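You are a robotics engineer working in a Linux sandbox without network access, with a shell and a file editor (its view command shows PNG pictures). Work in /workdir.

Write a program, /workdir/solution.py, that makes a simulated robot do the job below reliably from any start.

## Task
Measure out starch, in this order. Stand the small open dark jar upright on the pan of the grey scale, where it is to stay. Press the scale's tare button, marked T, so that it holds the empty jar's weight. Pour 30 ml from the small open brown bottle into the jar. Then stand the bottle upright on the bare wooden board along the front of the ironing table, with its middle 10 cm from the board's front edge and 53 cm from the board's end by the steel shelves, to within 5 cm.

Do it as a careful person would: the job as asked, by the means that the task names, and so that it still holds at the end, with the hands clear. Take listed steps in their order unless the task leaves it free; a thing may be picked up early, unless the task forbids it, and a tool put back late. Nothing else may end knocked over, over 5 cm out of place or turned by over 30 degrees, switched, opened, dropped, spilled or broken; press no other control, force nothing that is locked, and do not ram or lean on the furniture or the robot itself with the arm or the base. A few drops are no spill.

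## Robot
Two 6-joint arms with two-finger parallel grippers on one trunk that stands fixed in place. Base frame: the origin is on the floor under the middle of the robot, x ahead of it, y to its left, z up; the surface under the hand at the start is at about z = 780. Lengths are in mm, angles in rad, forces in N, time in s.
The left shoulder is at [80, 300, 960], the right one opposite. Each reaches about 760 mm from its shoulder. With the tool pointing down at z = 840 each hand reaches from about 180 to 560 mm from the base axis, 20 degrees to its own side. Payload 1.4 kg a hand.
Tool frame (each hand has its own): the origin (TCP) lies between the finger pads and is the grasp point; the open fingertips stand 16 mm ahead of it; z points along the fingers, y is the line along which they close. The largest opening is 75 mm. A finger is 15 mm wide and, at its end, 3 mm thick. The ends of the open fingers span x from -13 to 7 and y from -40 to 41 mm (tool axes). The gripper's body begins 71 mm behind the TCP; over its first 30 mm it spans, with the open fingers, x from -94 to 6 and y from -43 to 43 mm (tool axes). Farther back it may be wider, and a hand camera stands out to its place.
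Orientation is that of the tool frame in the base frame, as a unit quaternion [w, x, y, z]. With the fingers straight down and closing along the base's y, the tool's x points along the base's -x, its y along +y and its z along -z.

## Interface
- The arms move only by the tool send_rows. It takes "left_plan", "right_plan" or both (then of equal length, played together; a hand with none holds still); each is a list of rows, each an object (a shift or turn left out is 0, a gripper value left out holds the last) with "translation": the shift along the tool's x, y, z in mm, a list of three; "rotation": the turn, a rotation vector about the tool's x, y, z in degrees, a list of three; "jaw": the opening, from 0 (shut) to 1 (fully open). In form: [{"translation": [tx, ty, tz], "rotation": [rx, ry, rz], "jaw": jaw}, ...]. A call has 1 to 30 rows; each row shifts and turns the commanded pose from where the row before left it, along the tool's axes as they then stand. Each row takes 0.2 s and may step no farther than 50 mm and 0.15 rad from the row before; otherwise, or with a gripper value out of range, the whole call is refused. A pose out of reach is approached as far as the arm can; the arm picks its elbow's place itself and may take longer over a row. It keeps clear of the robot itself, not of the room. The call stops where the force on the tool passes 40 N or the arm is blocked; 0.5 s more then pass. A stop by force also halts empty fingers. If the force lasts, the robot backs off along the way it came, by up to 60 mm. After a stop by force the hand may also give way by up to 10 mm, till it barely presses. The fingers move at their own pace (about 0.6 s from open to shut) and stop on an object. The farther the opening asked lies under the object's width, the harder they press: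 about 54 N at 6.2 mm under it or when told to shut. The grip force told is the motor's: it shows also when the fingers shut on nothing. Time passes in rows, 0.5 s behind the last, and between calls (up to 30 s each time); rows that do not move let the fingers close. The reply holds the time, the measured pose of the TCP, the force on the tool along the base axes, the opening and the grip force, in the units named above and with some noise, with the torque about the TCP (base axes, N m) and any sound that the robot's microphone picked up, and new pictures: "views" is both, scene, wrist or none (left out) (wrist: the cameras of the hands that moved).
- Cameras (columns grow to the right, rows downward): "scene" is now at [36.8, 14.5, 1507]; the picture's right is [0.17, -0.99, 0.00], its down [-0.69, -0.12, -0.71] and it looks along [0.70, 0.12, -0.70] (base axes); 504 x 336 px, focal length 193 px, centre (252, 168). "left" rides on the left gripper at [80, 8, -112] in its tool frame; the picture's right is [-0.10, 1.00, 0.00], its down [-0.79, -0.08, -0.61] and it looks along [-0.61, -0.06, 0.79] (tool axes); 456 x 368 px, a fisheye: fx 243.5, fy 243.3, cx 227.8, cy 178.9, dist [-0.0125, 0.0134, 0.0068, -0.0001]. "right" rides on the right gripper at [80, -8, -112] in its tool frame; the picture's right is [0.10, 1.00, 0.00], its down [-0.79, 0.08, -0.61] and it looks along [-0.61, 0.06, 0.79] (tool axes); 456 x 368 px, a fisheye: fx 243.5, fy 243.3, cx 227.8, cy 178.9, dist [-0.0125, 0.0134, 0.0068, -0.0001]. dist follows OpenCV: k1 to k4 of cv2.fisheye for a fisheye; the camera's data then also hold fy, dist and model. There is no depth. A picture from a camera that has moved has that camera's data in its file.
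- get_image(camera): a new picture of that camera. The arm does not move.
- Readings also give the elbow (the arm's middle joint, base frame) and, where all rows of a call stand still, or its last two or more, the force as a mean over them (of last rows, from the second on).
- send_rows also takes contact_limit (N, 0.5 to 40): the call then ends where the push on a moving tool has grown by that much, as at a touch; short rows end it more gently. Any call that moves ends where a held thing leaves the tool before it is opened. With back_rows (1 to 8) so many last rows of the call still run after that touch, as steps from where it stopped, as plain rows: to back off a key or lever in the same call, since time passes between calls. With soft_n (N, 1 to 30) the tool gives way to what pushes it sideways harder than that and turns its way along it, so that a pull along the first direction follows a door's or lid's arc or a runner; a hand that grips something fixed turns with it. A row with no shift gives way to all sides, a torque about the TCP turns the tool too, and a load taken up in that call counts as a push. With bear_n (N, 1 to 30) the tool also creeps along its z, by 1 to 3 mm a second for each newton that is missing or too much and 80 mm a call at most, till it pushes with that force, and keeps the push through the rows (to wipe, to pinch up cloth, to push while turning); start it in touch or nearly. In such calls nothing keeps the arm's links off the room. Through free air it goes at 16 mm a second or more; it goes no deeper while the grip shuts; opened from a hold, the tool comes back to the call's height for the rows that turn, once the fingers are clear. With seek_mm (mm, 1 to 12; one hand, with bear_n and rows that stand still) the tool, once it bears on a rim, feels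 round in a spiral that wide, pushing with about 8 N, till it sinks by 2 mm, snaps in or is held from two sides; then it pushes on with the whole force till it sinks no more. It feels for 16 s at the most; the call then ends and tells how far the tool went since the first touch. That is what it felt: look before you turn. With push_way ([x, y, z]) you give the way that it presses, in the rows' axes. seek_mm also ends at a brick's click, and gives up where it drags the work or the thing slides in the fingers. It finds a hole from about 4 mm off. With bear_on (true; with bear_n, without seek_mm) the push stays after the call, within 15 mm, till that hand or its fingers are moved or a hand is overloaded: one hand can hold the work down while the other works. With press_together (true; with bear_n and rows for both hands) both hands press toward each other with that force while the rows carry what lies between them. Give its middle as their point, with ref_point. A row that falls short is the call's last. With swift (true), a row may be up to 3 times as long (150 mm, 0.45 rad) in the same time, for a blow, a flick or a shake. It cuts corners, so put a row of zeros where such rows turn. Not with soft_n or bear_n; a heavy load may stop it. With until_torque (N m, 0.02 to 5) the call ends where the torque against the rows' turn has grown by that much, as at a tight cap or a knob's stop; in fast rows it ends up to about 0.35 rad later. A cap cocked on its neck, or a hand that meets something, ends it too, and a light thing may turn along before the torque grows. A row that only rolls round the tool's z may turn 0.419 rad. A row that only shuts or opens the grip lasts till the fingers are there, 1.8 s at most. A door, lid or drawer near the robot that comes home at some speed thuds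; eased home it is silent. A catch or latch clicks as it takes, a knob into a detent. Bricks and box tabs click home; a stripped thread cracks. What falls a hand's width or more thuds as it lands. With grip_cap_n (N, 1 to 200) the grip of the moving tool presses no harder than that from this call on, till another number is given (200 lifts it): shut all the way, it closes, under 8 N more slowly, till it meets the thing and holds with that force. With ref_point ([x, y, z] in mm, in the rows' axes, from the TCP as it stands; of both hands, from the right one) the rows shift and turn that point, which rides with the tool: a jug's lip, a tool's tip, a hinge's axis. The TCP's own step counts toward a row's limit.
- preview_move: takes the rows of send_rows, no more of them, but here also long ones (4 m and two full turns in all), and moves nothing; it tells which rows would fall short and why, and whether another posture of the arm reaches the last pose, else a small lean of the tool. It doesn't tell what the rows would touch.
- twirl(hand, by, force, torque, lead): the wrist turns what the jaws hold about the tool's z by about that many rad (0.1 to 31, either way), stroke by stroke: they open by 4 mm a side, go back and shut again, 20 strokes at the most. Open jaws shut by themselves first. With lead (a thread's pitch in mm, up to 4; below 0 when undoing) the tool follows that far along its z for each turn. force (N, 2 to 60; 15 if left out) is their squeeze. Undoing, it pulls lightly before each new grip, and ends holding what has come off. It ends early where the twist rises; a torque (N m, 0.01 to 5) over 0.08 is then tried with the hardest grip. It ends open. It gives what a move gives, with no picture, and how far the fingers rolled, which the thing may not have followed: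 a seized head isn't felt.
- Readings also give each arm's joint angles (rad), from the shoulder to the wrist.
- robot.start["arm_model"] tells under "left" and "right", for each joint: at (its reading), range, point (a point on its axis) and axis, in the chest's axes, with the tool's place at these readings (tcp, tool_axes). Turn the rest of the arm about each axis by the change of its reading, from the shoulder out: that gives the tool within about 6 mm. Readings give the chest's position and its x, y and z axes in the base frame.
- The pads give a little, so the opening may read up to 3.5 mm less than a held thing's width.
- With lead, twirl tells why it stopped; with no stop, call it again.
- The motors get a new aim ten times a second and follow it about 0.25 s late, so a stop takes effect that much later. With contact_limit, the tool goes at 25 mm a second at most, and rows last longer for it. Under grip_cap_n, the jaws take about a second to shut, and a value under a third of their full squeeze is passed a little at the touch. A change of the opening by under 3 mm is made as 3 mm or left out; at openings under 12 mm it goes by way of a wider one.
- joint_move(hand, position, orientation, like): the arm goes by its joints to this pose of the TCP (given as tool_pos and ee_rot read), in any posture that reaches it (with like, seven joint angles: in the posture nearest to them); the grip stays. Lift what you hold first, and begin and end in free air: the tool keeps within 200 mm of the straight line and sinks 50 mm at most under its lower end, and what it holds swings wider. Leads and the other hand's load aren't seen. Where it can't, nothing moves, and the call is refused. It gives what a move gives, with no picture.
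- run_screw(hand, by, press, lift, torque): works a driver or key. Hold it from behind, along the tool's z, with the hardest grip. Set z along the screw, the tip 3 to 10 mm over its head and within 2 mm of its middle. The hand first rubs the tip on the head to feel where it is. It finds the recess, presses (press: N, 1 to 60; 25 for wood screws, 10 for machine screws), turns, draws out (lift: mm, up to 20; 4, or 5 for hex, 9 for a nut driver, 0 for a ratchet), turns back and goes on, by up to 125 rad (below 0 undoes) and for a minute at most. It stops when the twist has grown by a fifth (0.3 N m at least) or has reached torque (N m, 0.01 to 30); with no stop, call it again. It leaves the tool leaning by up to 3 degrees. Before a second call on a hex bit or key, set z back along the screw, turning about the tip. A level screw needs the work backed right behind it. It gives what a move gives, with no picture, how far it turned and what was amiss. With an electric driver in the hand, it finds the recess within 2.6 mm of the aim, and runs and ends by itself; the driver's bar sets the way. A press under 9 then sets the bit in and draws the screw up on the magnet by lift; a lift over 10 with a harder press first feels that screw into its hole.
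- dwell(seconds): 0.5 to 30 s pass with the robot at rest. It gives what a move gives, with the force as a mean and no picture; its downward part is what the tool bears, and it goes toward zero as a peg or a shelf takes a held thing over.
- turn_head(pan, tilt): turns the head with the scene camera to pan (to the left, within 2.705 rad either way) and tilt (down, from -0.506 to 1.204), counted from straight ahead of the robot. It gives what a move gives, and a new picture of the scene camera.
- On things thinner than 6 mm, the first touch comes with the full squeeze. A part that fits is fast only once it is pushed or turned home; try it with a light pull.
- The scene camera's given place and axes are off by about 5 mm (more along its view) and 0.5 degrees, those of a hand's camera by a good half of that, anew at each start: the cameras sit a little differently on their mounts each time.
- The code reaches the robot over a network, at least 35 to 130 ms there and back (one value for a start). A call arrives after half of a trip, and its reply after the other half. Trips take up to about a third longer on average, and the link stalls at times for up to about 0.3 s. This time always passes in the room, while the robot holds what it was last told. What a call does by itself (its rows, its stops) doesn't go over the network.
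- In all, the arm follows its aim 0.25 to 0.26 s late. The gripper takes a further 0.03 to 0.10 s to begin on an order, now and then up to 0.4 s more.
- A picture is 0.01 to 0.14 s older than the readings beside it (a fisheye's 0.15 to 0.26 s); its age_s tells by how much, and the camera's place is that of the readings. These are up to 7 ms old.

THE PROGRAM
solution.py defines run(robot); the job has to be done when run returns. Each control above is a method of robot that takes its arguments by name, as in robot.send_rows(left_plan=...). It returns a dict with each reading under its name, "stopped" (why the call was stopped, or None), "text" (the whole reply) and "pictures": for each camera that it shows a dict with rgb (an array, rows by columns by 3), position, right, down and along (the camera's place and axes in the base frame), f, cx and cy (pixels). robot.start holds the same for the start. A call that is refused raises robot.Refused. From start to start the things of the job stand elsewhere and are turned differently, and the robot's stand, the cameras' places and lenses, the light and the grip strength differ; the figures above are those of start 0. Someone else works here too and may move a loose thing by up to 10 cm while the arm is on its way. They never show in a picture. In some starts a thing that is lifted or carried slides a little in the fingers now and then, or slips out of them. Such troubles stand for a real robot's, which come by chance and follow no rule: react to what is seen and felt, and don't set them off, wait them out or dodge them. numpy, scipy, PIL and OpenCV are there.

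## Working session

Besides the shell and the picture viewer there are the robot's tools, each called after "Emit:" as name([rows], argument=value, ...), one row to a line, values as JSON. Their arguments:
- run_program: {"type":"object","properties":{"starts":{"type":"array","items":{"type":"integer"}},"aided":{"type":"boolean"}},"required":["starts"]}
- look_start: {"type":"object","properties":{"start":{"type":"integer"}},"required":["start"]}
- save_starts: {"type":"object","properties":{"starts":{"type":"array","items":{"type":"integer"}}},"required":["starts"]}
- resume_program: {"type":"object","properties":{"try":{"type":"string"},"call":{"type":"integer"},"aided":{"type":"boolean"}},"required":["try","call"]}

Start 0 reads:
time: 0.0
left_tool_pos: [396.4, 300.6, 884.7]
left_ee_rot: [-0.001, 0.0, 1.0, -0.003]
left_wrist_force: [0.4, -0.5, -0.6]
left_moment: [-0.02, 0.01, 0.01]
left_finger_gap: 75.0
left_finger_force: 0.1
left_joint angles: [-0.005, 0.468, 0.0, 1.628, 1.049, 1.564, -0.005]
left_elbow: [199.1, 301.0, 1196.0]
right_tool_pos: [396.9, -302.5, 884.3]
right_ee_rot: [-0.001, -0.001, 1.0, -0.003]
right_wrist_force: [-0.2, -1.4, -0.3]
right_moment: [-0.02, -0.01, 0.03]
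right_finger_gap: 75.0
right_finger_force: 0.1
right_joint angles: [-0.005, 0.469, 0.0, 1.628, 1.045, 1.576, -0.005]
right_elbow: [199.1, -300.9, 1196.0]
chest position: [0.0, 0.0, 960.1]
chest axes: [[1.0, 0.0, 0.0], [0.0, 1.0, 0.0], [0.0, 0.0, 1.0]]
head pan, tilt: [0.173, 0.78]
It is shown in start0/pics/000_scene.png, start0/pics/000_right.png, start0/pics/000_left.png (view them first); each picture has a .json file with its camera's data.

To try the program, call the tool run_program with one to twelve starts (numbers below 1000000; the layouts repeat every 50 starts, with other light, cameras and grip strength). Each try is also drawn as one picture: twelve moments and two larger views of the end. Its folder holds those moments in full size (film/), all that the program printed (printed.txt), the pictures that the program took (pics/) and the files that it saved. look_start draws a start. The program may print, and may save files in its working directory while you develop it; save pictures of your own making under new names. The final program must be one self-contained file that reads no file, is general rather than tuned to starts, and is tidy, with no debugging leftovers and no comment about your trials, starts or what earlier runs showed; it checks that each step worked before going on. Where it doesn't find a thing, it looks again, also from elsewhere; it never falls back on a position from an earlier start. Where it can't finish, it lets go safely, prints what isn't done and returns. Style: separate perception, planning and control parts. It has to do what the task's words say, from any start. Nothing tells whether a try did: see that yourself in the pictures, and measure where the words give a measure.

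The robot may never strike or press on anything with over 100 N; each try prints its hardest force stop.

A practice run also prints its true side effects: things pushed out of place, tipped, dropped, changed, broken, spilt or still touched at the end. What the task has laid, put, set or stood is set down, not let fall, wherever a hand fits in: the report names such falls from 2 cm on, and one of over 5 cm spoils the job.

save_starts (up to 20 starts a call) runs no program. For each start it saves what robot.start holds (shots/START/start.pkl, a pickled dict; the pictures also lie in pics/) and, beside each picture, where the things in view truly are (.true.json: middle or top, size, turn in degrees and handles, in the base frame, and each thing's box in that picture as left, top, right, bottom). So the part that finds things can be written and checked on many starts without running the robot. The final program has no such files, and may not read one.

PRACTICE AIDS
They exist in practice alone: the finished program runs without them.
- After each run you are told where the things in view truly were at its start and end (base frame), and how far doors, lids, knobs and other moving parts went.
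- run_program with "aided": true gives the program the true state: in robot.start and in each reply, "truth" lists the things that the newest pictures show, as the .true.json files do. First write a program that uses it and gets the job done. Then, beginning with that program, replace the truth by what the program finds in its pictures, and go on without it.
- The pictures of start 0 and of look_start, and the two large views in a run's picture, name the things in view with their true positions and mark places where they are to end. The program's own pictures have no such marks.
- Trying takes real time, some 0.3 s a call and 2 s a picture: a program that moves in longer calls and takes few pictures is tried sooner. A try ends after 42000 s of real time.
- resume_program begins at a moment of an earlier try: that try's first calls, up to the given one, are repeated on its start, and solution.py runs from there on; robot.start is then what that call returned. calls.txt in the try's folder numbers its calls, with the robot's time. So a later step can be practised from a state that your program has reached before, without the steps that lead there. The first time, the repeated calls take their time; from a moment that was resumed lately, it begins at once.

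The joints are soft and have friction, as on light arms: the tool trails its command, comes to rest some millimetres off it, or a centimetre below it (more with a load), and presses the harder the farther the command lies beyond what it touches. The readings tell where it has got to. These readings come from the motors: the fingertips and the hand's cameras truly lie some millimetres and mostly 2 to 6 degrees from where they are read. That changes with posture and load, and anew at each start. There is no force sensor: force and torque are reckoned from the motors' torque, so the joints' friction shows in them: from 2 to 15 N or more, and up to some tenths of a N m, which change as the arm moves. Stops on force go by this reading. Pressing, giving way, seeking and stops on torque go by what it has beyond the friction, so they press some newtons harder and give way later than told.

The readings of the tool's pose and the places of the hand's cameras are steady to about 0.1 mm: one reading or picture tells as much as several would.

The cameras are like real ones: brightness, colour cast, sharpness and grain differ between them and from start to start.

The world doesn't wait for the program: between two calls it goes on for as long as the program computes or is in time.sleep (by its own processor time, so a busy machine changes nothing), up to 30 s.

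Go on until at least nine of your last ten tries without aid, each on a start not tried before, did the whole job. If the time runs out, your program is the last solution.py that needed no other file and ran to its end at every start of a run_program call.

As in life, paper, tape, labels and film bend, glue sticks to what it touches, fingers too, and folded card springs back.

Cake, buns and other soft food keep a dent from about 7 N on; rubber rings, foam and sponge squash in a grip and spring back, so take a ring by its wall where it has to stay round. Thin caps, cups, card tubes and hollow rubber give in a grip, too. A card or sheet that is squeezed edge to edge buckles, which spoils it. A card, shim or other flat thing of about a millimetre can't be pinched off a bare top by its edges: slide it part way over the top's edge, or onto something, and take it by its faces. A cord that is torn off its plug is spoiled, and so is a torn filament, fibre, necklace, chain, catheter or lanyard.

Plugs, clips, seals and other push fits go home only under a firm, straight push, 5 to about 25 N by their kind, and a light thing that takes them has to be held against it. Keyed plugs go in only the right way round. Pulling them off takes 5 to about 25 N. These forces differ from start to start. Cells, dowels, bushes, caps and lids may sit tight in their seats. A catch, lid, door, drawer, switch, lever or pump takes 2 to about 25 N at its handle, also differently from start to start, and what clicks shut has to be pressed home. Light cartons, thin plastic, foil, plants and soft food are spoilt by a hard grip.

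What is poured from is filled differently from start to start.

```bash
cd /workdir; ls -laR . | head -50; cat start0/pics/*.json; nproc; free -g; python3 -c "import cv2, scipy, numpy; print(cv2.__version__, scipy.__version__, numpy.__version__)"; pip list 2>/dev/null
```

```text
.:
total 16
drwxr-xr-x  4 agent agent 4096 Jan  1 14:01 .
drwxr-xr-x 22 root  root  4096 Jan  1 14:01 ..
drwxr-xr-x  2 agent agent 4096 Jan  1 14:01 pics
drwxr-xr-x  3 agent agent 4096 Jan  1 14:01 start0

./pics:
total 8
drwxr-xr-x 2 agent agent 4096 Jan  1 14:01 .
drwxr-xr-x 4 agent agent 4096 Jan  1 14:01 ..

./start0:
total 12
drwxr-xr-x 3 agent agent 4096 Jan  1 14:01 .
drwxr-xr-x 4 agent agent 4096 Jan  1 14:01 ..
drwxr-xr-x 2 agent agent 4096 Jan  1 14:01 pics

./start0/pics:
total 696
drwxr-xr-x 2 agent agent   4096 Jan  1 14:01 .
drwxr-xr-x 3 agent agent   4096 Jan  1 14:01 ..
-rw-r--r-- 1 agent agent    273 Jan  1  1970 000_left.json
-rw-r--r-- 1 agent agent 227802 Jan  1  1970 000_left.png
-rw-r--r-- 1 agent agent    274 Jan  1  1970 000_right.json
-rw-r--r-- 1 agent agent 212126 Jan  1  1970 000_right.png
-rw-r--r-- 1 agent agent    192 Jan  1  1970 000_scene.json
-rw-r--r-- 1 agent agent 249294 Jan  1  1970 000_scene.png
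{"position": [316.5, 309.4, 996.9], "right": [0.097, 0.9952, -0.0078], "down": [0.7886, -0.0721, 0.6107], "along": [0.6072, -0.0655, -0.7919], "f": 243.5, "cx": 227.8, "cy": 178.9, "fy": 243.3, "dist": [-0.0125, 0.0134, 0.0068, -0.0001], "model": "fisheye", "age_s": 0.179}{"position": [317.2, -309.7, 995.5], "right": [-0.0986, 0.9951, -0.0048], "down": [0.7881, 0.0811, 0.6102], "along": [0.6076, 0.0563, -0.7922], "f": 243.5, "cx": 227.8, "cy": 178.9, "fy": 243.3, "dist": [-0.0125, 0.0134, 0.0068, -0.0001], "model": "fisheye", "age_s": 0.175}{"position": [36.8, 14.5, 1507.0], "right": [0.1716, -0.9852, 0.0], "down": [-0.693, -0.1207, -0.7107], "along": [0.7002, 0.122, -0.7035], "f": 192.8, "cx": 252.0, "cy": 168.0, "age_s": 0.044}2
               total        used        free      shared  buff/cache   available
Mem:               3           0           3           0           0           3
Swap:              0           0           0
4.12.0 1.16.1 2.3.5
```

View /workdir/start0/pics/000_scene.png

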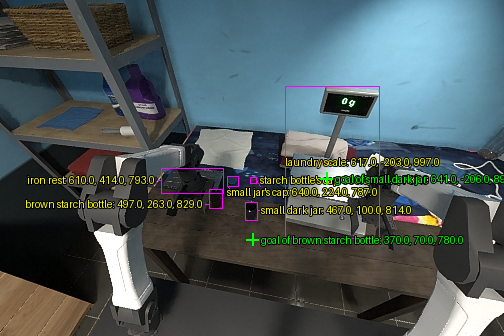

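View /workdir/start0/pics/000_right.png

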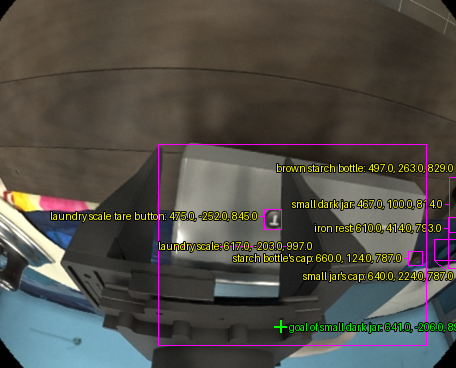

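View /workdir/start0/pics/000_left.png

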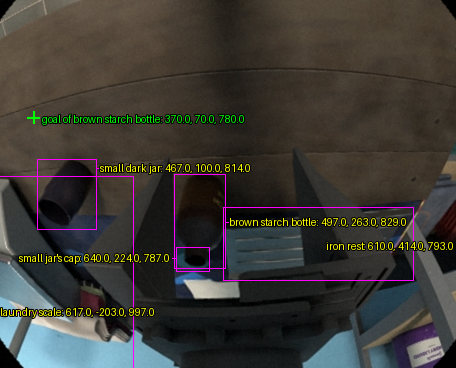

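Emit:
save_starts(starts=[0,1,2,3,4,5,6,7,8,9,10,11,12,13,14,15,16,17,18,19])

```text
shots/0: start.pkl, pics/000_scene.true.json, pics/000_right.true.json, pics/000_left.true.json
shots/1: start.pkl, pics/000_scene.true.json, pics/000_right.true.json, pics/000_left.true.json
shots/2: start.pkl, pics/000_scene.true.json, pics/000_right.true.json, pics/000_left.true.json
shots/3: start.pkl, pics/000_scene.true.json, pics/000_right.true.json, pics/000_left.true.json
shots/4: start.pkl, pics/000_scene.true.json, pics/000_right.true.json, pics/000_left.true.json
shots/5: start.pkl, pics/000_scene.true.json, pics/000_right.true.json, pics/000_left.true.json
shots/6: start.pkl, pics/000_scene.true.json, pics/000_right.true.json, pics/000_left.true.json
shots/7: start.pkl, pics/000_scene.true.json, pics/000_right.true.json, pics/000_left.true.json
shots/8: start.pkl, pics/000_scene.true.json, pics/000_right.true.json, pics/000_left.true.json
shots/9: start.pkl, pics/000_scene.true.json, pics/000_right.true.json, pics/000_left.true.json
shots/10: start.pkl, pics/000_scene.true.json, pics/000_right.true.json, pics/000_left.true.json
shots/11: start.pkl, pics/000_scene.true.json, pics/000_right.true.json, pics/000_left.true.json
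shots/12: start.pkl, pics/000_scene.true.json, pics/000_right.true.json, pics/000_left.true.json
shots/13: start.pkl, pics/000_scene.true.json, pics/000_right.true.json, pics/000_left.true.json
shots/14: start.pkl, pics/000_scene.true.json, pics/000_right.true.json, pics/000_left.true.json
shots/15: start.pkl, pics/000_scene.true.json, pics/000_right.true.json, pics/000_left.true.json
shots/16: start.pkl, pics/000_scene.true.json, pics/000_right.true.json, pics/000_left.true.json
shots/17: start.pkl, pics/000_scene.true.json, pics/000_right.true.json, pics/000_left.true.json
shots/18: start.pkl, pics/000_scene.true.json, pics/000_right.true.json, pics/000_left.true.json
shots/19: start.pkl, pics/000_scene.true.json, pics/000_right.true.json, pics/000_left.true.json
```

```bash
cd /workdir; ls shots/0 shots/0/pics; for f in shots/0/pics/*.true.json; do echo $f; cat $f; echo; done; python3 -c "
import pickle
d=pickle.load(open('shots/0/start.pkl','rb'))
for k,v in d.items():
    if k=='pictures':
        for c,p in v.items(): print(c,{a:(b if a!='rgb' else b.shape) for a,b in p.items()})
    else: print(k,':',v)
"
```

```text
shots/0:
pics
start.pkl

shots/0/pics:
000_left.json
000_left.png
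000_left.true.json
000_right.json
000_right.png
000_right.true.json
000_scene.json
000_scene.png
000_scene.true.json
shots/0/pics/000_left.true.json
{"time_s": 0.0, "things": [{"name": "small dark jar", "centre": [467.0, 100.0, 814.0], "size": [50.0, 50.0, 68.0], "yaw": 7.0, "tilt": 0, "foot_top_z": [780.0, 848.0], "box": [37, 159, 96, 229]}, {"name": "laundry scale pan", "top": [641.0, -206.0, 893.0], "size": [296.0, 220.0], "yaw": -95.0}, {"name": "laundry scale tare button", "centre": [475.0, -252.0, 845.0], "handles": [[474.0, -252.0, 846.0]], "moves": "slides", "axis": [0.55, -0.05, -0.83], "now": -0.0, "shut_open": [0.0, 2.0]}, {"name": "brown starch bottle", "centre": [497.0, 263.0, 829.0], "size": [48.0, 48.0, 98.0], "yaw": -176.0, "tilt": 0, "foot_top_z": [780.0, 878.0], "box": [174, 174, 225, 268]}, {"name": "bare front board", "top": [410.0, -30.0, 780.0], "size": [1200.0, 250.0], "yaw": -90.0}, {"name": "iron rest", "centre": [610.0, 414.0, 793.0], "size": [270.0, 136.0, 26.0], "yaw": -90.0, "tilt": 0, "foot_top_z": [780.0, 806.0], "box": [223, 207, 413, 280]}, {"name": "laundry scale", "centre": [617.0, -203.0, 997.0], "size": [320.0, 360.0, 420.0], "yaw": -95.0, "tilt": 3, "foot_top_z": [779.0, 1214.0], "box": [-54, 176, 133, 451]}, {"name": "small jar's cap", "centre": [640.0, 224.0, 787.0], "size": [53.0, 52.0, 14.0], "yaw": -90.0, "tilt": 0, "foot_top_z": [780.0, 794.0], "box": [176, 247, 209, 271]}, {"name": "starch bottle's cap", "centre": [660.0, 124.0, 787.0], "size": [29.0, 28.0, 14.0], "yaw": -90.0, "tilt": 0, "foot_top_z": [780.0, 794.0]}]}
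shots/0/pics/000_right.true.json
{"time_s": 0.0, "things": [{"name": "small dark jar", "centre": [467.0, 100.0, 814.0], "size": [50.0, 50.0, 68.0], "yaw": 7.0, "tilt": 0, "foot_top_z": [780.0, 848.0], "box": [449, 177, 496, 232]}, {"name": "laundry scale pan", "top": [641.0, -206.0, 893.0], "size": [296.0, 220.0], "yaw": -95.0}, {"name": "laundry scale tare button", "centre": [475.0, -252.0, 845.0], "handles": [[474.0, -252.0, 846.0]], "moves": "slides", "axis": [0.55, -0.05, -0.83], "now": -0.0, "shut_open": [0.0, 2.0], "box": [264, 209, 281, 229]}, {"name": "brown starch bottle", "centre": [497.0, 263.0, 829.0], "size": [48.0, 48.0, 98.0], "yaw": -176.0, "tilt": 0, "foot_top_z": [780.0, 878.0], "box": [486, 194, 509, 241]}, {"name": "bare front board", "top": [410.0, -30.0, 780.0], "size": [1200.0, 250.0], "yaw": -90.0}, {"name": "iron rest", "centre": [610.0, 414.0, 793.0], "size": [270.0, 136.0, 26.0], "yaw": -90.0, "tilt": 0, "foot_top_z": [780.0, 806.0], "box": [448, 217, 508, 268]}, {"name": "laundry scale", "centre": [617.0, -203.0, 997.0], "size": [320.0, 360.0, 420.0], "yaw": -95.0, "tilt": 3, "foot_top_z": [779.0, 1214.0], "box": [158, 144, 426, 345]}, {"name": "small jar's cap", "centre": [640.0, 224.0, 787.0], "size": [53.0, 52.0, 14.0], "yaw": -90.0, "tilt": 0, "foot_top_z": [780.0, 794.0], "box": [434, 239, 457, 260]}, {"name": "starch bottle's cap", "centre": [660.0, 124.0, 787.0], "size": [29.0, 28.0, 14.0], "yaw": -90.0, "tilt": 0, "foot_top_z": [780.0, 794.0], "box": [408, 251, 422, 265]}]}
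shots/0/pics/000_scene.true.json
{"time_s": 0.0, "things": [{"name": "small dark jar", "centre": [467.0, 100.0, 814.0], "size": [50.0, 50.0, 68.0], "yaw": 7.0, "tilt": 0, "foot_top_z": [780.0, 848.0], "box": [245, 202, 257, 220]}, {"name": "laundry scale pan", "top": [641.0, -206.0, 893.0], "size": [296.0, 220.0], "yaw": -95.0}, {"name": "laundry scale tare button", "centre": [475.0, -252.0, 845.0], "handles": [[474.0, -252.0, 846.0]], "moves": "slides", "axis": [0.55, -0.05, -0.83], "now": -0.0, "shut_open": [0.0, 2.0]}, {"name": "brown starch bottle", "centre": [497.0, 263.0, 829.0], "size": [48.0, 48.0, 98.0], "yaw": -176.0, "tilt": 0, "foot_top_z": [780.0, 878.0], "box": [209, 189, 222, 208]}, {"name": "bare front board", "top": [410.0, -30.0, 780.0], "size": [1200.0, 250.0], "yaw": -90.0}, {"name": "iron rest", "centre": [610.0, 414.0, 793.0], "size": [270.0, 136.0, 26.0], "yaw": -90.0, "tilt": 0, "foot_top_z": [780.0, 806.0], "box": [161, 168, 223, 193]}, {"name": "laundry scale", "centre": [617.0, -203.0, 997.0], "size": [320.0, 360.0, 420.0], "yaw": -95.0, "tilt": 3, "foot_top_z": [779.0, 1214.0], "box": [285, 86, 379, 238]}, {"name": "small jar's cap", "centre": [640.0, 224.0, 787.0], "size": [53.0, 52.0, 14.0], "yaw": -90.0, "tilt": 0, "foot_top_z": [780.0, 794.0], "box": [227, 176, 238, 186]}, {"name": "starch bottle's cap", "centre": [660.0, 124.0, 787.0], "size": [29.0, 28.0, 14.0], "yaw": -90.0, "tilt": 0, "foot_top_z": [780.0, 794.0], "box": [250, 177, 256, 183]}]}
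stopped : None
text : time: 0.0
left_tool_pos: [396.4, 300.6, 884.7]
left_ee_rot: [-0.001, 0.0, 1.0, -0.003]
left_wrist_force: [0.4, -0.5, -0.6]
left_moment: [-0.02, 0.01, 0.01]
left_finger_gap: 75.0
left_finger_force: 0.1
left_joint angles: [-0.005, 0.468, 0.0, 1.628, 1.049, 1.564, -0.005]
left_elbow: [199.1, 301.0, 1196.0]
right_tool_pos: [396.9, -302.5, 884.3]
right_ee_rot: [-0.001, -0.001, 1.0, -0.003]
right_wrist_force: [-0.2, -1.4, -0.3]
right_moment: [-0.02, -0.01, 0.03]
right_finger_gap: 75.0
right_finger_force: 0.1
right_joint angles: [-0.005, 0.469, 0.0, 1.628, 1.045, 1.576, -0.005]
right_elbow: [199.1, -300.9, 1196.0]
chest position: [0.0, 0.0, 960.1]
chest axes: [[1.0, 0.0, 0.0], [0.0, 1.0, 0.0], [0.0, 0.0, 1.0]]
head pan, tilt: [0.173, 0.78]
time : 0.0
left_tool_pos : [396.4, 300.6, 884.7]
left_ee_rot : [-0.001, 0.0, 1.0, -0.003]
left_wrist_force : [0.4, -0.5, -0.6]
left_moment : [-0.02, 0.01, 0.01]
left_finger_gap : 75.0
left_finger_force : 0.1
left_joint angles : [-0.005, 0.468, 0.0, 1.628, 1.049, 1.564, -0.005]
left_elbow : [199.1, 301.0, 1196.0]
right_tool_pos : [396.9, -302.5, 884.3]
right_ee_rot : [-0.001, -0.001, 1.0, -0.003]
right_wrist_force : [-0.2, -1.4, -0.3]
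right_moment : [-0.02, -0.01, 0.03]
right_finger_gap : 75.0
right_finger_force : 0.1
right_joint angles : [-0.005, 0.469, 0.0, 1.628, 1.045, 1.576, -0.005]
right_elbow : [199.1, -300.9, 1196.0]
chest position : [0.0, 0.0, 960.1]
chest axes : [[1.0, 0.0, 0.0], [0.0, 1.0, 0.0], [0.0, 0.0, 1.0]]
head pan, tilt : [0.173, 0.78]
scene {'position': array([  36.8,   14.5, 1507. ]), 'right': array([ 0.1716, -0.9852,  0.    ]), 'down': array([-0.693 , -0.1207, -0.7107]), 'along': array([ 0.7002,  0.122 , -0.7035]), 'f': 192.8, 'cx': 252.0, 'cy': 168.0, 'age_s': 0.044, 'rgb': (336, 504, 3)}
right {'position': array([ 317.2, -309.7,  995.5]), 'right': array([-0.0986,  0.9951, -0.0048]), 'down': array([0.7881, 0.0811, 0.6102]), 'along': array([ 0.6076,  0.0563, -0.7922]), 'f': 243.5, 'cx': 227.8, 'cy': 178.9, 'fy': 243.3, 'dist': array([-0.0125,  0.0134,  0.0068, -0.0001]), 'model': 'fisheye', 'age_s': 0.175, 'rgb': (368, 456, 3)}
left {'position': array([316.5, 309.4, 996.9]), 'right': array([ 0.097 ,  0.9952, -0.0078]), 'down': array([ 0.7886, -0.0721,  0.6107]), 'along': array([ 0.6072, -0.0655, -0.7919]), 'f': 243.5, 'cx': 227.8, 'cy': 178.9, 'fy': 243.3, 'dist': array([-0.0125,  0.0134,  0.0068, -0.0001]), 'model': 'fisheye', 'age_s': 0.179, 'rgb': (368, 456, 3)}
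arm_model : {'left': {'at': [-0.00489, 0.46705, 0.0, 1.62822, 1.04877, 1.56382, -0.00454], 'range': [[-2.58309, 3.01942], [-1.53589, 2.05949], [0.0, 0.0], [0.03491, 3.05433], [-1.53589, 1.53589], [0.03491, 3.10669], [-2.05949, 2.05949]], 'point': [[60.0, 300.0, -40.9], [80.0, 300.1, 0.0], [80.0, 300.1, 0.0], [198.9, 300.6, 235.7], [441.0, 301.8, 165.0], [480.3, 302.0, 90.9], [440.7, 301.6, 55.7]], 'axis': [[0.0, 0.0, -1.0], [-0.0048, 1.0, 0.0], [0.0, 0.0, 0.0], [-0.0048, 1.0, 0.0], [-0.0048, 1.0, 0.0], [1.0, 0.0048, -0.0024], [0.0023, 0.007, 1.0]], 'slides': [False, False, False, False, False, False, False], 'tcp': [396.4, 300.7, -75.2], 'tool_axes': [[-1.0, -0.0002, 0.0024], [-0.0003, 1.0, -0.007], [-0.0023, -0.007, -1.0]]}, 'right': {'at': [-0.00436, 0.46862, 0.0, 1.62857, 1.04598, 1.57551, -0.00559], 'range': [[-2.58309, 3.01942], [-1.53589, 2.05949], [0.0, 0.0], [0.03491, 3.05433], [-1.53589, 1.53589], [0.03491, 3.10669], [-2.05949, 2.05949]], 'point': [[60.0, -300.0, -40.9], [80.0, -300.1, 0.0], [80.0, -300.1, 0.0], [199.3, -300.6, 235.5], [441.2, -301.7, 164.3], [480.6, -301.9, 90.3], [441.0, -301.9, 55.0]], 'axis': [[0.0, 0.0, 1.0], [0.0044, 1.0, 0.0], [0.0, 0.0, 0.0], [0.0044, 1.0, 0.0], [0.0044, 1.0, 0.0], [-1.0, 0.0044, 0.0016], [-0.0016, -0.0048, -1.0]], 'slides': [False, False, False, False, False, False, False], 'tcp': [396.8, -302.5, -75.9], 'tool_axes': [[-1.0, -0.0012, 0.0016], [-0.0012, 1.0, -0.0048], [-0.0016, -0.0048, -1.0]]}}
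```

Emit:
save_starts(starts=[20,21,22,23,24,25,26,27,28,29])

```text
shots/20: start.pkl, pics/000_scene.true.json, pics/000_right.true.json, pics/000_left.true.json
shots/21: start.pkl, pics/000_scene.true.json, pics/000_right.true.json, pics/000_left.true.json
shots/22: start.pkl, pics/000_scene.true.json, pics/000_right.true.json, pics/000_left.true.json
shots/23: start.pkl, pics/000_scene.true.json, pics/000_right.true.json, pics/000_left.true.json
shots/24: start.pkl, pics/000_scene.true.json, pics/000_right.true.json, pics/000_left.true.json
shots/25: start.pkl, pics/000_scene.true.json, pics/000_right.true.json, pics/000_left.true.json
shots/26: start.pkl, pics/000_scene.true.json, pics/000_right.true.json, pics/000_left.true.json
shots/27: start.pkl, pics/000_scene.true.json, pics/000_right.true.json, pics/000_left.true.json
shots/28: start.pkl, pics/000_scene.true.json, pics/000_right.true.json, pics/000_left.true.json
shots/29: start.pkl, pics/000_scene.true.json, pics/000_right.true.json, pics/000_left.true.json
```

```bash
cd /workdir; cat > tools_show.py <<'E'
import json,pickle,sys
import numpy as np
for s in range(30):
    T={}
    for c in ('scene','left','right'):
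        for t in json.load(open(f'shots/{s}/pics/000_{c}.true.json'))['things']:
            T.setdefault(t['name'],t)
    d=pickle.load(open(f'shots/{s}/start.pkl','rb'))
    g=lambda n,k: T[n].get(k) if n in T else None
    print(s,'jar',g('small dark jar','centre'),g('small dark jar','size'),'bot',g('brown starch bottle','centre'),g('brown starch bottle','size'),'pan',g('laundry scale pan','top'),g('laundry scale pan','size'),g('laundry scale pan','yaw'),'tare',g('laundry scale tare button','centre'),'board',g('bare front board','top'),g('bare front board','size'),g('bare front board','yaw'))
    print('    ',d['left_tool_pos'],d['right_tool_pos'],d['head pan, tilt'],d['pictures']['scene']['position'],d['pictures']['scene']['f'],d['pictures']['left']['f'], d['chest position'], [n for n in T if n not in ('small dark jar','brown starch bottle','laundry scale pan','laundry scale tare button','bare front board','laundry scale')], g('iron rest','centre'), g("small jar's cap",'centre'), g("starch bottle's cap",'centre'))
E
python3 tools_show.py
```

```text
0 jar [467.0, 100.0, 814.0] [50.0, 50.0, 68.0] bot [497.0, 263.0, 829.0] [48.0, 48.0, 98.0] pan [641.0, -206.0, 893.0] [296.0, 220.0] -95.0 tare [475.0, -252.0, 845.0] board [410.0, -30.0, 780.0] [1200.0, 250.0] -90.0
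     [396.4, 300.6, 884.7] [396.9, -302.5, 884.3] [0.173, 0.78] [  36.8   14.5 1507. ] 192.8 243.5 [0.0, 0.0, 960.1] ['iron rest', "small jar's cap", "starch bottle's cap"] [610.0, 414.0, 793.0] [640.0, 224.0, 787.0] [660.0, 124.0, 787.0]
1 jar [433.0, 31.0, 814.0] [50.0, 50.0, 68.0] bot [305.0, 196.0, 829.0] [48.0, 48.0, 98.0] pan [641.0, -156.0, 892.0] [296.0, 220.0] -95.0 tare [475.0, -201.0, 845.0] board [410.0, 20.0, 780.0] [1200.0, 250.0] -90.0
     [393.7, 301.1, 888.5] [397.5, -299.7, 884.4] [0.026, 0.873] [  33.2    2.1 1499.3] 209.0 243.5 [0.1, -0.1, 959.9] ['iron rest', "small jar's cap", "starch bottle's cap"] [610.0, 319.0, 793.0] [640.0, 129.0, 787.0] [660.0, 29.0, 787.0]
2 jar [409.0, -5.0, 814.0] [50.0, 50.0, 68.0] bot [465.0, 348.0, 829.0] [48.0, 48.0, 98.0] pan [641.0, -156.0, 893.0] [296.0, 220.0] -95.0 tare [475.0, -202.0, 845.0] board [410.0, 20.0, 780.0] [1200.0, 250.0] -90.0
     [399.7, 303.0, 885.2] [397.4, -299.7, 884.3] [-0.003, 1.045] [ 2.2500e+01 -2.0000e-01  1.4867e+03] 225.3 243.5 [0.1, 0.2, 959.9] ['iron rest', "small jar's cap", "starch bottle's cap"] [610.0, 419.0, 793.0] [640.0, 229.0, 787.0] [660.0, 129.0, 787.0]
3 jar [402.0, 119.0, 814.0] [50.0, 50.0, 68.0] bot [485.0, 160.0, 829.0] [48.0, 48.0, 98.0] pan [641.0, -206.0, 893.0] [296.0, 220.0] -95.0 tare [475.0, -252.0, 845.0] board [410.0, -30.0, 780.0] [1200.0, 250.0] -90.0
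     [393.8, 300.0, 886.6] [394.0, -299.6, 884.4] [0.314, 1.138] [  12.9   19.1 1480.6] 209.0 243.5 [0.0, -0.0, 960.0] ['iron rest', "small jar's cap", "starch bottle's cap"] [610.0, 301.0, 793.0] [640.0, 111.0, 787.0] [660.0, 11.0, 787.0]
4 jar [444.0, 71.0, 814.0] [50.0, 50.0, 68.0] bot [412.0, 273.0, 829.0] [48.0, 48.0, 98.0] pan [723.0, -200.0, 897.0] [296.0, 220.0] -91.0 tare [561.0, -257.0, 845.0] board [460.0, -30.0, 780.0] [1200.0, 250.0] -90.0
     [306.0, 298.7, 885.1] [393.9, -299.6, 884.6] [0.379, 1.021] [  19.2   25.9 1488.4] 195.3 243.5 [0.1, -0.0, 960.0] ['iron rest', "small jar's cap"] [660.0, 406.0, 793.0] [690.0, 216.0, 787.0] None
5 jar [413.0, 22.0, 814.0] [50.0, 50.0, 68.0] bot [478.0, 334.0, 829.0] [48.0, 48.0, 98.0] pan [673.0, -150.0, 897.0] [296.0, 220.0] -91.0 tare [511.0, -207.0, 845.0] board [410.0, 20.0, 780.0] [1200.0, 250.0] -90.0
     [396.6, 302.9, 885.2] [396.0, -302.8, 884.3] [0.002, 0.906] [3.1400e+01 1.0000e-01 1.4968e+03] 192.0 243.5 [-0.1, 0.2, 959.8] ["small jar's cap", 'iron rest'] [610.0, 440.0, 793.0] [640.0, 250.0, 787.0] None
6 jar [522.0, 77.0, 814.0] [50.0, 50.0, 68.0] bot [493.0, 256.0, 829.0] [48.0, 48.0, 98.0] pan [641.0, -156.0, 893.0] [296.0, 220.0] -95.0 tare None board [410.0, 20.0, 780.0] [1200.0, 250.0] -90.0
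     [399.2, 299.9, 885.3] [397.3, -303.1, 884.3] [0.012, 1.114] [1.7800e+01 8.0000e-01 1.4821e+03] 210.5 243.5 [-0.2, -0.0, 959.9] ['iron rest', "small jar's cap", "starch bottle's cap"] [610.0, 383.0, 793.0] [640.0, 193.0, 787.0] [660.0, 93.0, 787.0]
7 jar [401.0, 38.0, 814.0] [50.0, 50.0, 68.0] bot [311.0, 200.0, 829.0] [48.0, 48.0, 98.0] pan [627.0, -135.0, 892.0] [296.0, 220.0] -94.0 tare [462.0, -183.0, 845.0] board [410.0, 20.0, 780.0] [1200.0, 250.0] -90.0
     [398.3, 299.3, 885.4] [398.0, -298.8, 884.4] [0.003, 0.939] [2.9400e+01 2.0000e-01 1.4942e+03] 217.6 243.5 [-0.1, -0.1, 959.8] ['iron rest', "small jar's cap", "starch bottle's cap"] [610.0, 381.0, 793.0] [640.0, 191.0, 787.0] [660.0, 91.0, 787.0]
8 jar [452.0, 193.0, 814.0] [50.0, 50.0, 68.0] bot [384.0, 314.0, 829.0] [48.0, 48.0, 98.0] pan [641.0, -106.0, 893.0] [296.0, 220.0] -95.0 tare [475.0, -152.0, 845.0] board [410.0, 70.0, 780.0] [1200.0, 250.0] -90.0
     [397.7, 299.5, 886.1] [397.6, -299.6, 884.5] [-0.346, 1.025] [  19.8  -23.7 1488. ] 195.5 243.5 [-0.2, 0.0, 959.9] ['iron rest', "small jar's cap", "starch bottle's cap", "iron's heat dial", 'iron'] [610.0, 397.0, 793.0] [640.0, 207.0, 787.0] [660.0, 107.0, 787.0]
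9 jar [537.0, 70.0, 814.0] [50.0, 50.0, 68.0] bot [478.0, 363.0, 829.0] [48.0, 48.0, 98.0] pan [723.0, -149.0, 896.0] [296.0, 220.0] -91.0 tare [561.0, -207.0, 845.0] board [460.0, 20.0, 780.0] [1200.0, 250.0] -90.0
     [397.7, 297.9, 884.5] [397.4, -301.1, 884.3] [-0.204, 0.895] [  30.3  -15.9 1497.5] 220.5 243.5 [0.1, -0.1, 960.0] ["small jar's cap", "starch bottle's cap", 'iron rest'] [660.0, 541.0, 793.0] [690.0, 351.0, 787.0] [710.0, 251.0, 787.0]
10 jar [421.0, 88.0, 814.0] [50.0, 50.0, 68.0] bot [349.0, 316.0, 829.0] [48.0, 48.0, 98.0] pan [591.0, -156.0, 893.0] [296.0, 220.0] -95.0 tare [425.0, -202.0, 845.0] board [360.0, 20.0, 780.0] [1200.0, 250.0] -90.0
     [397.8, 300.3, 885.5] [398.6, -301.0, 884.4] [0.042, 0.901] [  31.7    3.3 1497.2] 232.2 243.5 [0.0, -0.1, 960.1] ["small jar's cap", 'iron rest', "starch bottle's cap", 'green scarf', "iron's heat dial", 'maroon wrap'] [560.0, 441.0, 793.0] [590.0, 251.0, 787.0] [610.0, 151.0, 787.0]
11 jar [506.0, 171.0, 814.0] [50.0, 50.0, 68.0] bot [545.0, 266.0, 829.0] [48.0, 48.0, 98.0] pan [722.0, -151.0, 896.0] [296.0, 220.0] -91.0 tare [561.0, -209.0, 845.0] board [460.0, 20.0, 780.0] [1200.0, 250.0] -90.0
     [397.3, 297.0, 885.7] [398.8, -302.3, 884.8] [-0.161, 0.733] [  39.1  -13.8 1510.9] 192.5 243.5 [0.0, -0.1, 960.0] ["small jar's cap", 'iron rest', "starch bottle's cap"] [660.0, 450.0, 793.0] [690.0, 260.0, 787.0] [710.0, 160.0, 787.0]
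12 jar [400.0, 113.0, 814.0] [50.0, 50.0, 68.0] bot [395.0, 394.0, 829.0] [48.0, 48.0, 98.0] pan [591.0, -156.0, 893.0] [296.0, 220.0] -95.0 tare [425.0, -202.0, 845.0] board [360.0, 20.0, 780.0] [1200.0, 250.0] -90.0
     [397.7, 302.8, 885.1] [393.6, -297.5, 884.3] [0.073, 1.114] [  17.6    4.7 1482.2] 199.7 243.5 [0.2, -0.2, 960.1] ['iron rest', "small jar's cap", "starch bottle's cap", 'green scarf', 'maroon wrap'] [560.0, 315.0, 793.0] [590.0, 125.0, 787.0] [610.0, 25.0, 787.0]
13 jar [568.0, 149.0, 814.0] [50.0, 50.0, 68.0] bot [440.0, 256.0, 829.0] [48.0, 48.0, 98.0] pan [691.0, -156.0, 893.0] [296.0, 220.0] -95.0 tare [525.0, -202.0, 845.0] board [460.0, 20.0, 780.0] [1200.0, 250.0] -90.0
     [397.7, 297.6, 885.0] [397.9, -300.8, 884.2] [-0.342, 0.955] [  24.2  -25.  1493.1] 231.2 243.5 [0.1, 0.0, 960.1] ['iron rest', "small jar's cap", "starch bottle's cap"] [660.0, 412.0, 793.0] [690.0, 222.0, 787.0] [710.0, 122.0, 787.0]
14 jar [461.0, 148.0, 814.0] [50.0, 50.0, 68.0] bot [288.0, 368.0, 829.0] [48.0, 48.0, 98.0] pan [571.0, -150.0, 891.0] [296.0, 220.0] -95.0 tare [405.0, -195.0, 845.0] board [360.0, 20.0, 780.0] [1200.0, 250.0] -90.0
     [397.4, 298.5, 884.8] [398.1, -299.9, 884.6] [0.065, 0.86] [  33.8    5.2 1500.4] 189.6 243.5 [-0.2, -0.0, 959.9] ['iron rest', "small jar's cap", 'green scarf', 'maroon wrap', 'striped towel', "iron's heat dial"] [560.0, 406.0, 793.0] [590.0, 216.0, 787.0] None
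15 jar [412.0, 66.0, 814.0] [50.0, 50.0, 68.0] bot [507.0, 136.0, 829.0] [48.0, 48.0, 98.0] pan [641.0, -206.0, 893.0] [296.0, 220.0] -95.0 tare [475.0, -252.0, 845.0] board [410.0, -30.0, 780.0] [1200.0, 250.0] -90.0
     [396.9, 302.9, 885.3] [398.4, -301.3, 884.5] [0.216, 0.915] [  29.1   16.6 1496.1] 232.5 243.5 [0.1, 0.1, 959.9] ['iron rest', "small jar's cap", "starch bottle's cap"] [610.0, 328.0, 793.0] [640.0, 138.0, 787.0] [660.0, 38.0, 787.0]
16 jar [505.0, 116.0, 814.0] [50.0, 50.0, 68.0] bot [334.0, 401.0, 829.0] [48.0, 48.0, 98.0] pan [641.0, -106.0, 893.0] [296.0, 220.0] -95.0 tare [475.0, -152.0, 845.0] board [410.0, 70.0, 780.0] [1200.0, 250.0] -90.0
     [396.8, 301.1, 886.4] [397.3, -299.8, 885.3] [-0.019, 0.934] [ 2.9700e+01 -1.4000e+00  1.4947e+03] 249.9 243.5 [-0.1, 0.1, 960.1] ['iron rest', "small jar's cap", "starch bottle's cap", "iron's heat dial", 'iron'] [610.0, 365.0, 793.0] [640.0, 175.0, 787.0] [660.0, 75.0, 787.0]
17 jar [421.0, 109.0, 814.0] [50.0, 50.0, 68.0] bot [475.0, 366.0, 829.0] [48.0, 48.0, 98.0] pan [593.0, -159.0, 894.0] [296.0, 220.0] -97.0 tare [426.0, -200.0, 845.0] board [410.0, 20.0, 780.0] [1200.0, 250.0] -90.0
     [398.1, 302.6, 885.2] [396.6, -302.9, 884.5] [0.04, 0.918] [  30.6    3.1 1495.8] 235.0 243.5 [0.1, -0.1, 959.8] ["small jar's cap", "starch bottle's cap", 'iron rest', 'green scarf', 'maroon wrap'] [610.0, 527.0, 793.0] [640.0, 337.0, 787.0] [660.0, 237.0, 787.0]
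18 jar [574.0, 62.0, 814.0] [50.0, 50.0, 68.0] bot [455.0, 160.0, 829.0] [48.0, 48.0, 98.0] pan [705.0, -194.0, 894.0] [296.0, 220.0] -93.0 tare [540.0, -245.0, 845.0] board [460.0, -30.0, 780.0] [1200.0, 250.0] -90.0
     [396.9, 301.0, 884.6] [397.1, -300.6, 884.1] [0.307, 0.819] [  32.3   24.9 1503.8] 191.4 243.5 [0.0, 0.1, 960.0] ['iron rest', "small jar's cap", "starch bottle's cap"] [660.0, 271.0, 793.0] [690.0, 81.0, 787.0] [710.0, -19.0, 787.0]
19 jar [540.0, 183.0, 814.0] [50.0, 50.0, 68.0] bot [523.0, 108.0, 829.0] [48.0, 48.0, 98.0] pan [691.0, -156.0, 893.0] [296.0, 220.0] -95.0 tare [525.0, -202.0, 845.0] board [460.0, 20.0, 780.0] [1200.0, 250.0] -90.0
     [397.5, 299.6, 885.2] [396.8, -303.6, 884.3] [-0.281, 0.855] [  31.1  -22.2 1500.7] 226.9 243.5 [-0.0, -0.0, 960.1] ["small jar's cap", 'iron rest', "starch bottle's cap"] [660.0, 469.0, 793.0] [690.0, 279.0, 787.0] [710.0, 179.0, 787.0]
20 jar [537.0, 53.0, 814.0] [50.0, 50.0, 68.0] bot [463.0, 203.0, 829.0] [48.0, 48.0, 98.0] pan [691.0, -206.0, 893.0] [296.0, 220.0] -95.0 tare [525.0, -252.0, 845.0] board [460.0, -30.0, 780.0] [1200.0, 250.0] -90.0
     [397.2, 303.0, 885.2] [398.1, -301.7, 884.5] [0.267, 1.094] [  16.8   17.3 1483.3] 189.1 243.5 [0.1, 0.1, 959.9] ['iron rest', "small jar's cap", "starch bottle's cap"] [660.0, 359.0, 793.0] [690.0, 169.0, 787.0] [710.0, 69.0, 787.0]
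21 jar [417.0, -51.0, 814.0] [50.0, 50.0, 68.0] bot [316.0, 214.0, 829.0] [48.0, 48.0, 98.0] pan [634.0, -192.0, 892.0] [296.0, 220.0] -94.0 tare [469.0, -242.0, 845.0] board [410.0, -30.0, 780.0] [1200.0, 250.0] -90.0
     [399.6, 297.9, 884.8] [395.7, -300.0, 884.0] [0.197, 0.864] [  32.2   15.6 1500.1] 207.7 243.5 [-0.1, -0.1, 960.1] ['iron rest', "small jar's cap", "starch bottle's cap"] [610.0, 356.0, 793.0] [640.0, 166.0, 787.0] [660.0, 66.0, 787.0]
22 jar [460.0, 132.0, 814.0] [50.0, 50.0, 68.0] bot [392.0, 380.0, 829.0] [48.0, 48.0, 98.0] pan [674.0, -151.0, 897.0] [296.0, 220.0] -91.0 tare [512.0, -209.0, 845.0] board [410.0, 20.0, 780.0] [1200.0, 250.0] -90.0
     [397.7, 297.6, 884.3] [396.3, -300.9, 884.1] [0.007, 1.025] [2.400e+01 5.000e-01 1.488e+03] 243.4 243.5 [0.1, 0.0, 960.1] ['iron rest', "small jar's cap", "starch bottle's cap"] [610.0, 335.0, 793.0] [640.0, 145.0, 787.0] [660.0, 45.0, 787.0]
23 jar [498.0, 249.0, 814.0] [50.0, 50.0, 68.0] bot [368.0, 218.0, 829.0] [48.0, 48.0, 98.0] pan [672.0, -150.0, 896.0] [296.0, 220.0] -91.0 tare [511.0, -207.0, 845.0] board [410.0, 20.0, 780.0] [1200.0, 250.0] -90.0
     [397.8, 301.0, 885.2] [398.0, -302.9, 884.5] [0.002, 0.953] [2.8600e+01 1.0000e-01 1.4932e+03] 246.0 243.5 [0.0, 0.1, 960.0] ["small jar's cap", "starch bottle's cap", 'iron rest'] [610.0, 530.0, 793.0] [640.0, 340.0, 787.0] [660.0, 240.0, 787.0]
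24 jar [498.0, 114.0, 814.0] [50.0, 50.0, 68.0] bot [472.0, 316.0, 829.0] [48.0, 48.0, 98.0] pan [691.0, -206.0, 893.0] [296.0, 220.0] -95.0 tare [525.0, -252.0, 845.0] board [460.0, -30.0, 780.0] [1200.0, 250.0] -90.0
     [398.4, 297.5, 885.3] [397.6, -301.9, 884.4] [0.162, 0.906] [  30.4   12.6 1496.8] 251.6 243.5 [0.1, -0.1, 959.9] ['iron rest', "small jar's cap", "starch bottle's cap"] [660.0, 311.0, 793.0] [690.0, 121.0, 787.0] [710.0, 21.0, 787.0]
25 jar [466.0, 60.0, 814.0] [50.0, 50.0, 68.0] bot [310.0, 228.0, 829.0] [48.0, 48.0, 98.0] pan [591.0, -156.0, 893.0] [296.0, 220.0] -95.0 tare [425.0, -202.0, 845.0] board [360.0, 20.0, 780.0] [1200.0, 250.0] -90.0
     [397.4, 300.7, 884.3] [398.0, -302.7, 883.5] [0.037, 1.026] [  23.8    2.6 1488. ] 224.1 243.5 [-0.0, 0.1, 960.0] ['iron rest', "small jar's cap", "starch bottle's cap", "iron's heat dial", 'green scarf', 'maroon wrap', 'iron'] [560.0, 361.0, 793.0] [590.0, 171.0, 787.0] [610.0, 71.0, 787.0]
26 jar [419.0, 224.0, 814.0] [50.0, 50.0, 68.0] bot [376.0, 349.0, 829.0] [48.0, 48.0, 98.0] pan [571.0, -90.0, 891.0] [296.0, 220.0] -96.0 tare [404.0, -134.0, 845.0] board [360.0, 70.0, 780.0] [1200.0, 250.0] -90.0
     [400.8, 299.4, 888.4] [396.4, -300.6, 885.5] [-0.026, 1.019] [  24.3   -1.9 1488.4] 225.6 243.5 [-0.0, -0.1, 960.0] ["small jar's cap", "starch bottle's cap", 'iron rest', "iron's heat dial", 'iron'] [560.0, 579.0, 793.0] [590.0, 389.0, 787.0] [610.0, 289.0, 787.0]
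27 jar [485.0, 190.0, 814.0] [50.0, 50.0, 68.0] bot [420.0, 381.0, 829.0] [48.0, 48.0, 98.0] pan [691.0, -156.0, 893.0] [296.0, 220.0] -95.0 tare [525.0, -202.0, 845.0] board [460.0, 20.0, 780.0] [1200.0, 250.0] -90.0
     [393.3, 299.6, 888.7] [394.0, -300.8, 884.6] [-0.155, 0.857] [  33.2  -12.4 1500.6] 199.8 243.5 [0.1, 0.0, 960.0] ['iron rest', "small jar's cap", "starch bottle's cap"] [660.0, 368.0, 793.0] [690.0, 178.0, 787.0] [710.0, 78.0, 787.0]
28 jar [441.0, 113.0, 814.0] [50.0, 50.0, 68.0] bot [369.0, 296.0, 829.0] [48.0, 48.0, 98.0] pan [624.0, -199.0, 896.0] [296.0, 220.0] -91.0 tare [462.0, -257.0, 845.0] board [360.0, -30.0, 780.0] [1200.0, 250.0] -90.0
     [397.1, 300.4, 885.2] [397.1, -299.4, 884.1] [-0.037, 0.958] [  28.2   -2.7 1492.8] 228.1 243.5 [0.1, -0.1, 960.1] ['iron rest', "small jar's cap", "starch bottle's cap"] [560.0, 376.0, 793.0] [590.0, 186.0, 787.0] [610.0, 86.0, 787.0]
29 jar [402.0, 126.0, 814.0] [50.0, 50.0, 68.0] bot [422.0, 293.0, 829.0] [48.0, 48.0, 98.0] pan [642.0, -150.0, 893.0] [296.0, 220.0] -93.0 tare [478.0, -201.0, 845.0] board [410.0, 20.0, 780.0] [1200.0, 250.0] -90.0
     [398.5, 299.7, 885.4] [398.6, -300.9, 884.5] [0.049, 0.836] [  35.2    4.  1502.4] 228.5 243.5 [-0.1, -0.1, 960.0] ['iron rest', "small jar's cap", "starch bottle's cap"] [610.0, 406.0, 793.0] [640.0, 216.0, 787.0] [660.0, 116.0, 787.0]
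```

```bash
cd /workdir; mkdir -p v; python3 -c "
from PIL import Image
for k in range(3):
    W=Image.new('RGB',(504*3,336*3))
    for i in range(9):
        W.paste(Image.open(f'shots/{k*9+i}/pics/000_scene.png'),(504*(i%3),336*(i//3)))
    W.save(f'v/m{k}.png')
Image.open('shots/0/pics/000_scene.png').resize((1512,1008),Image.LANCZOS).save('v/s0.png')
"
```

```text
(no output)
```

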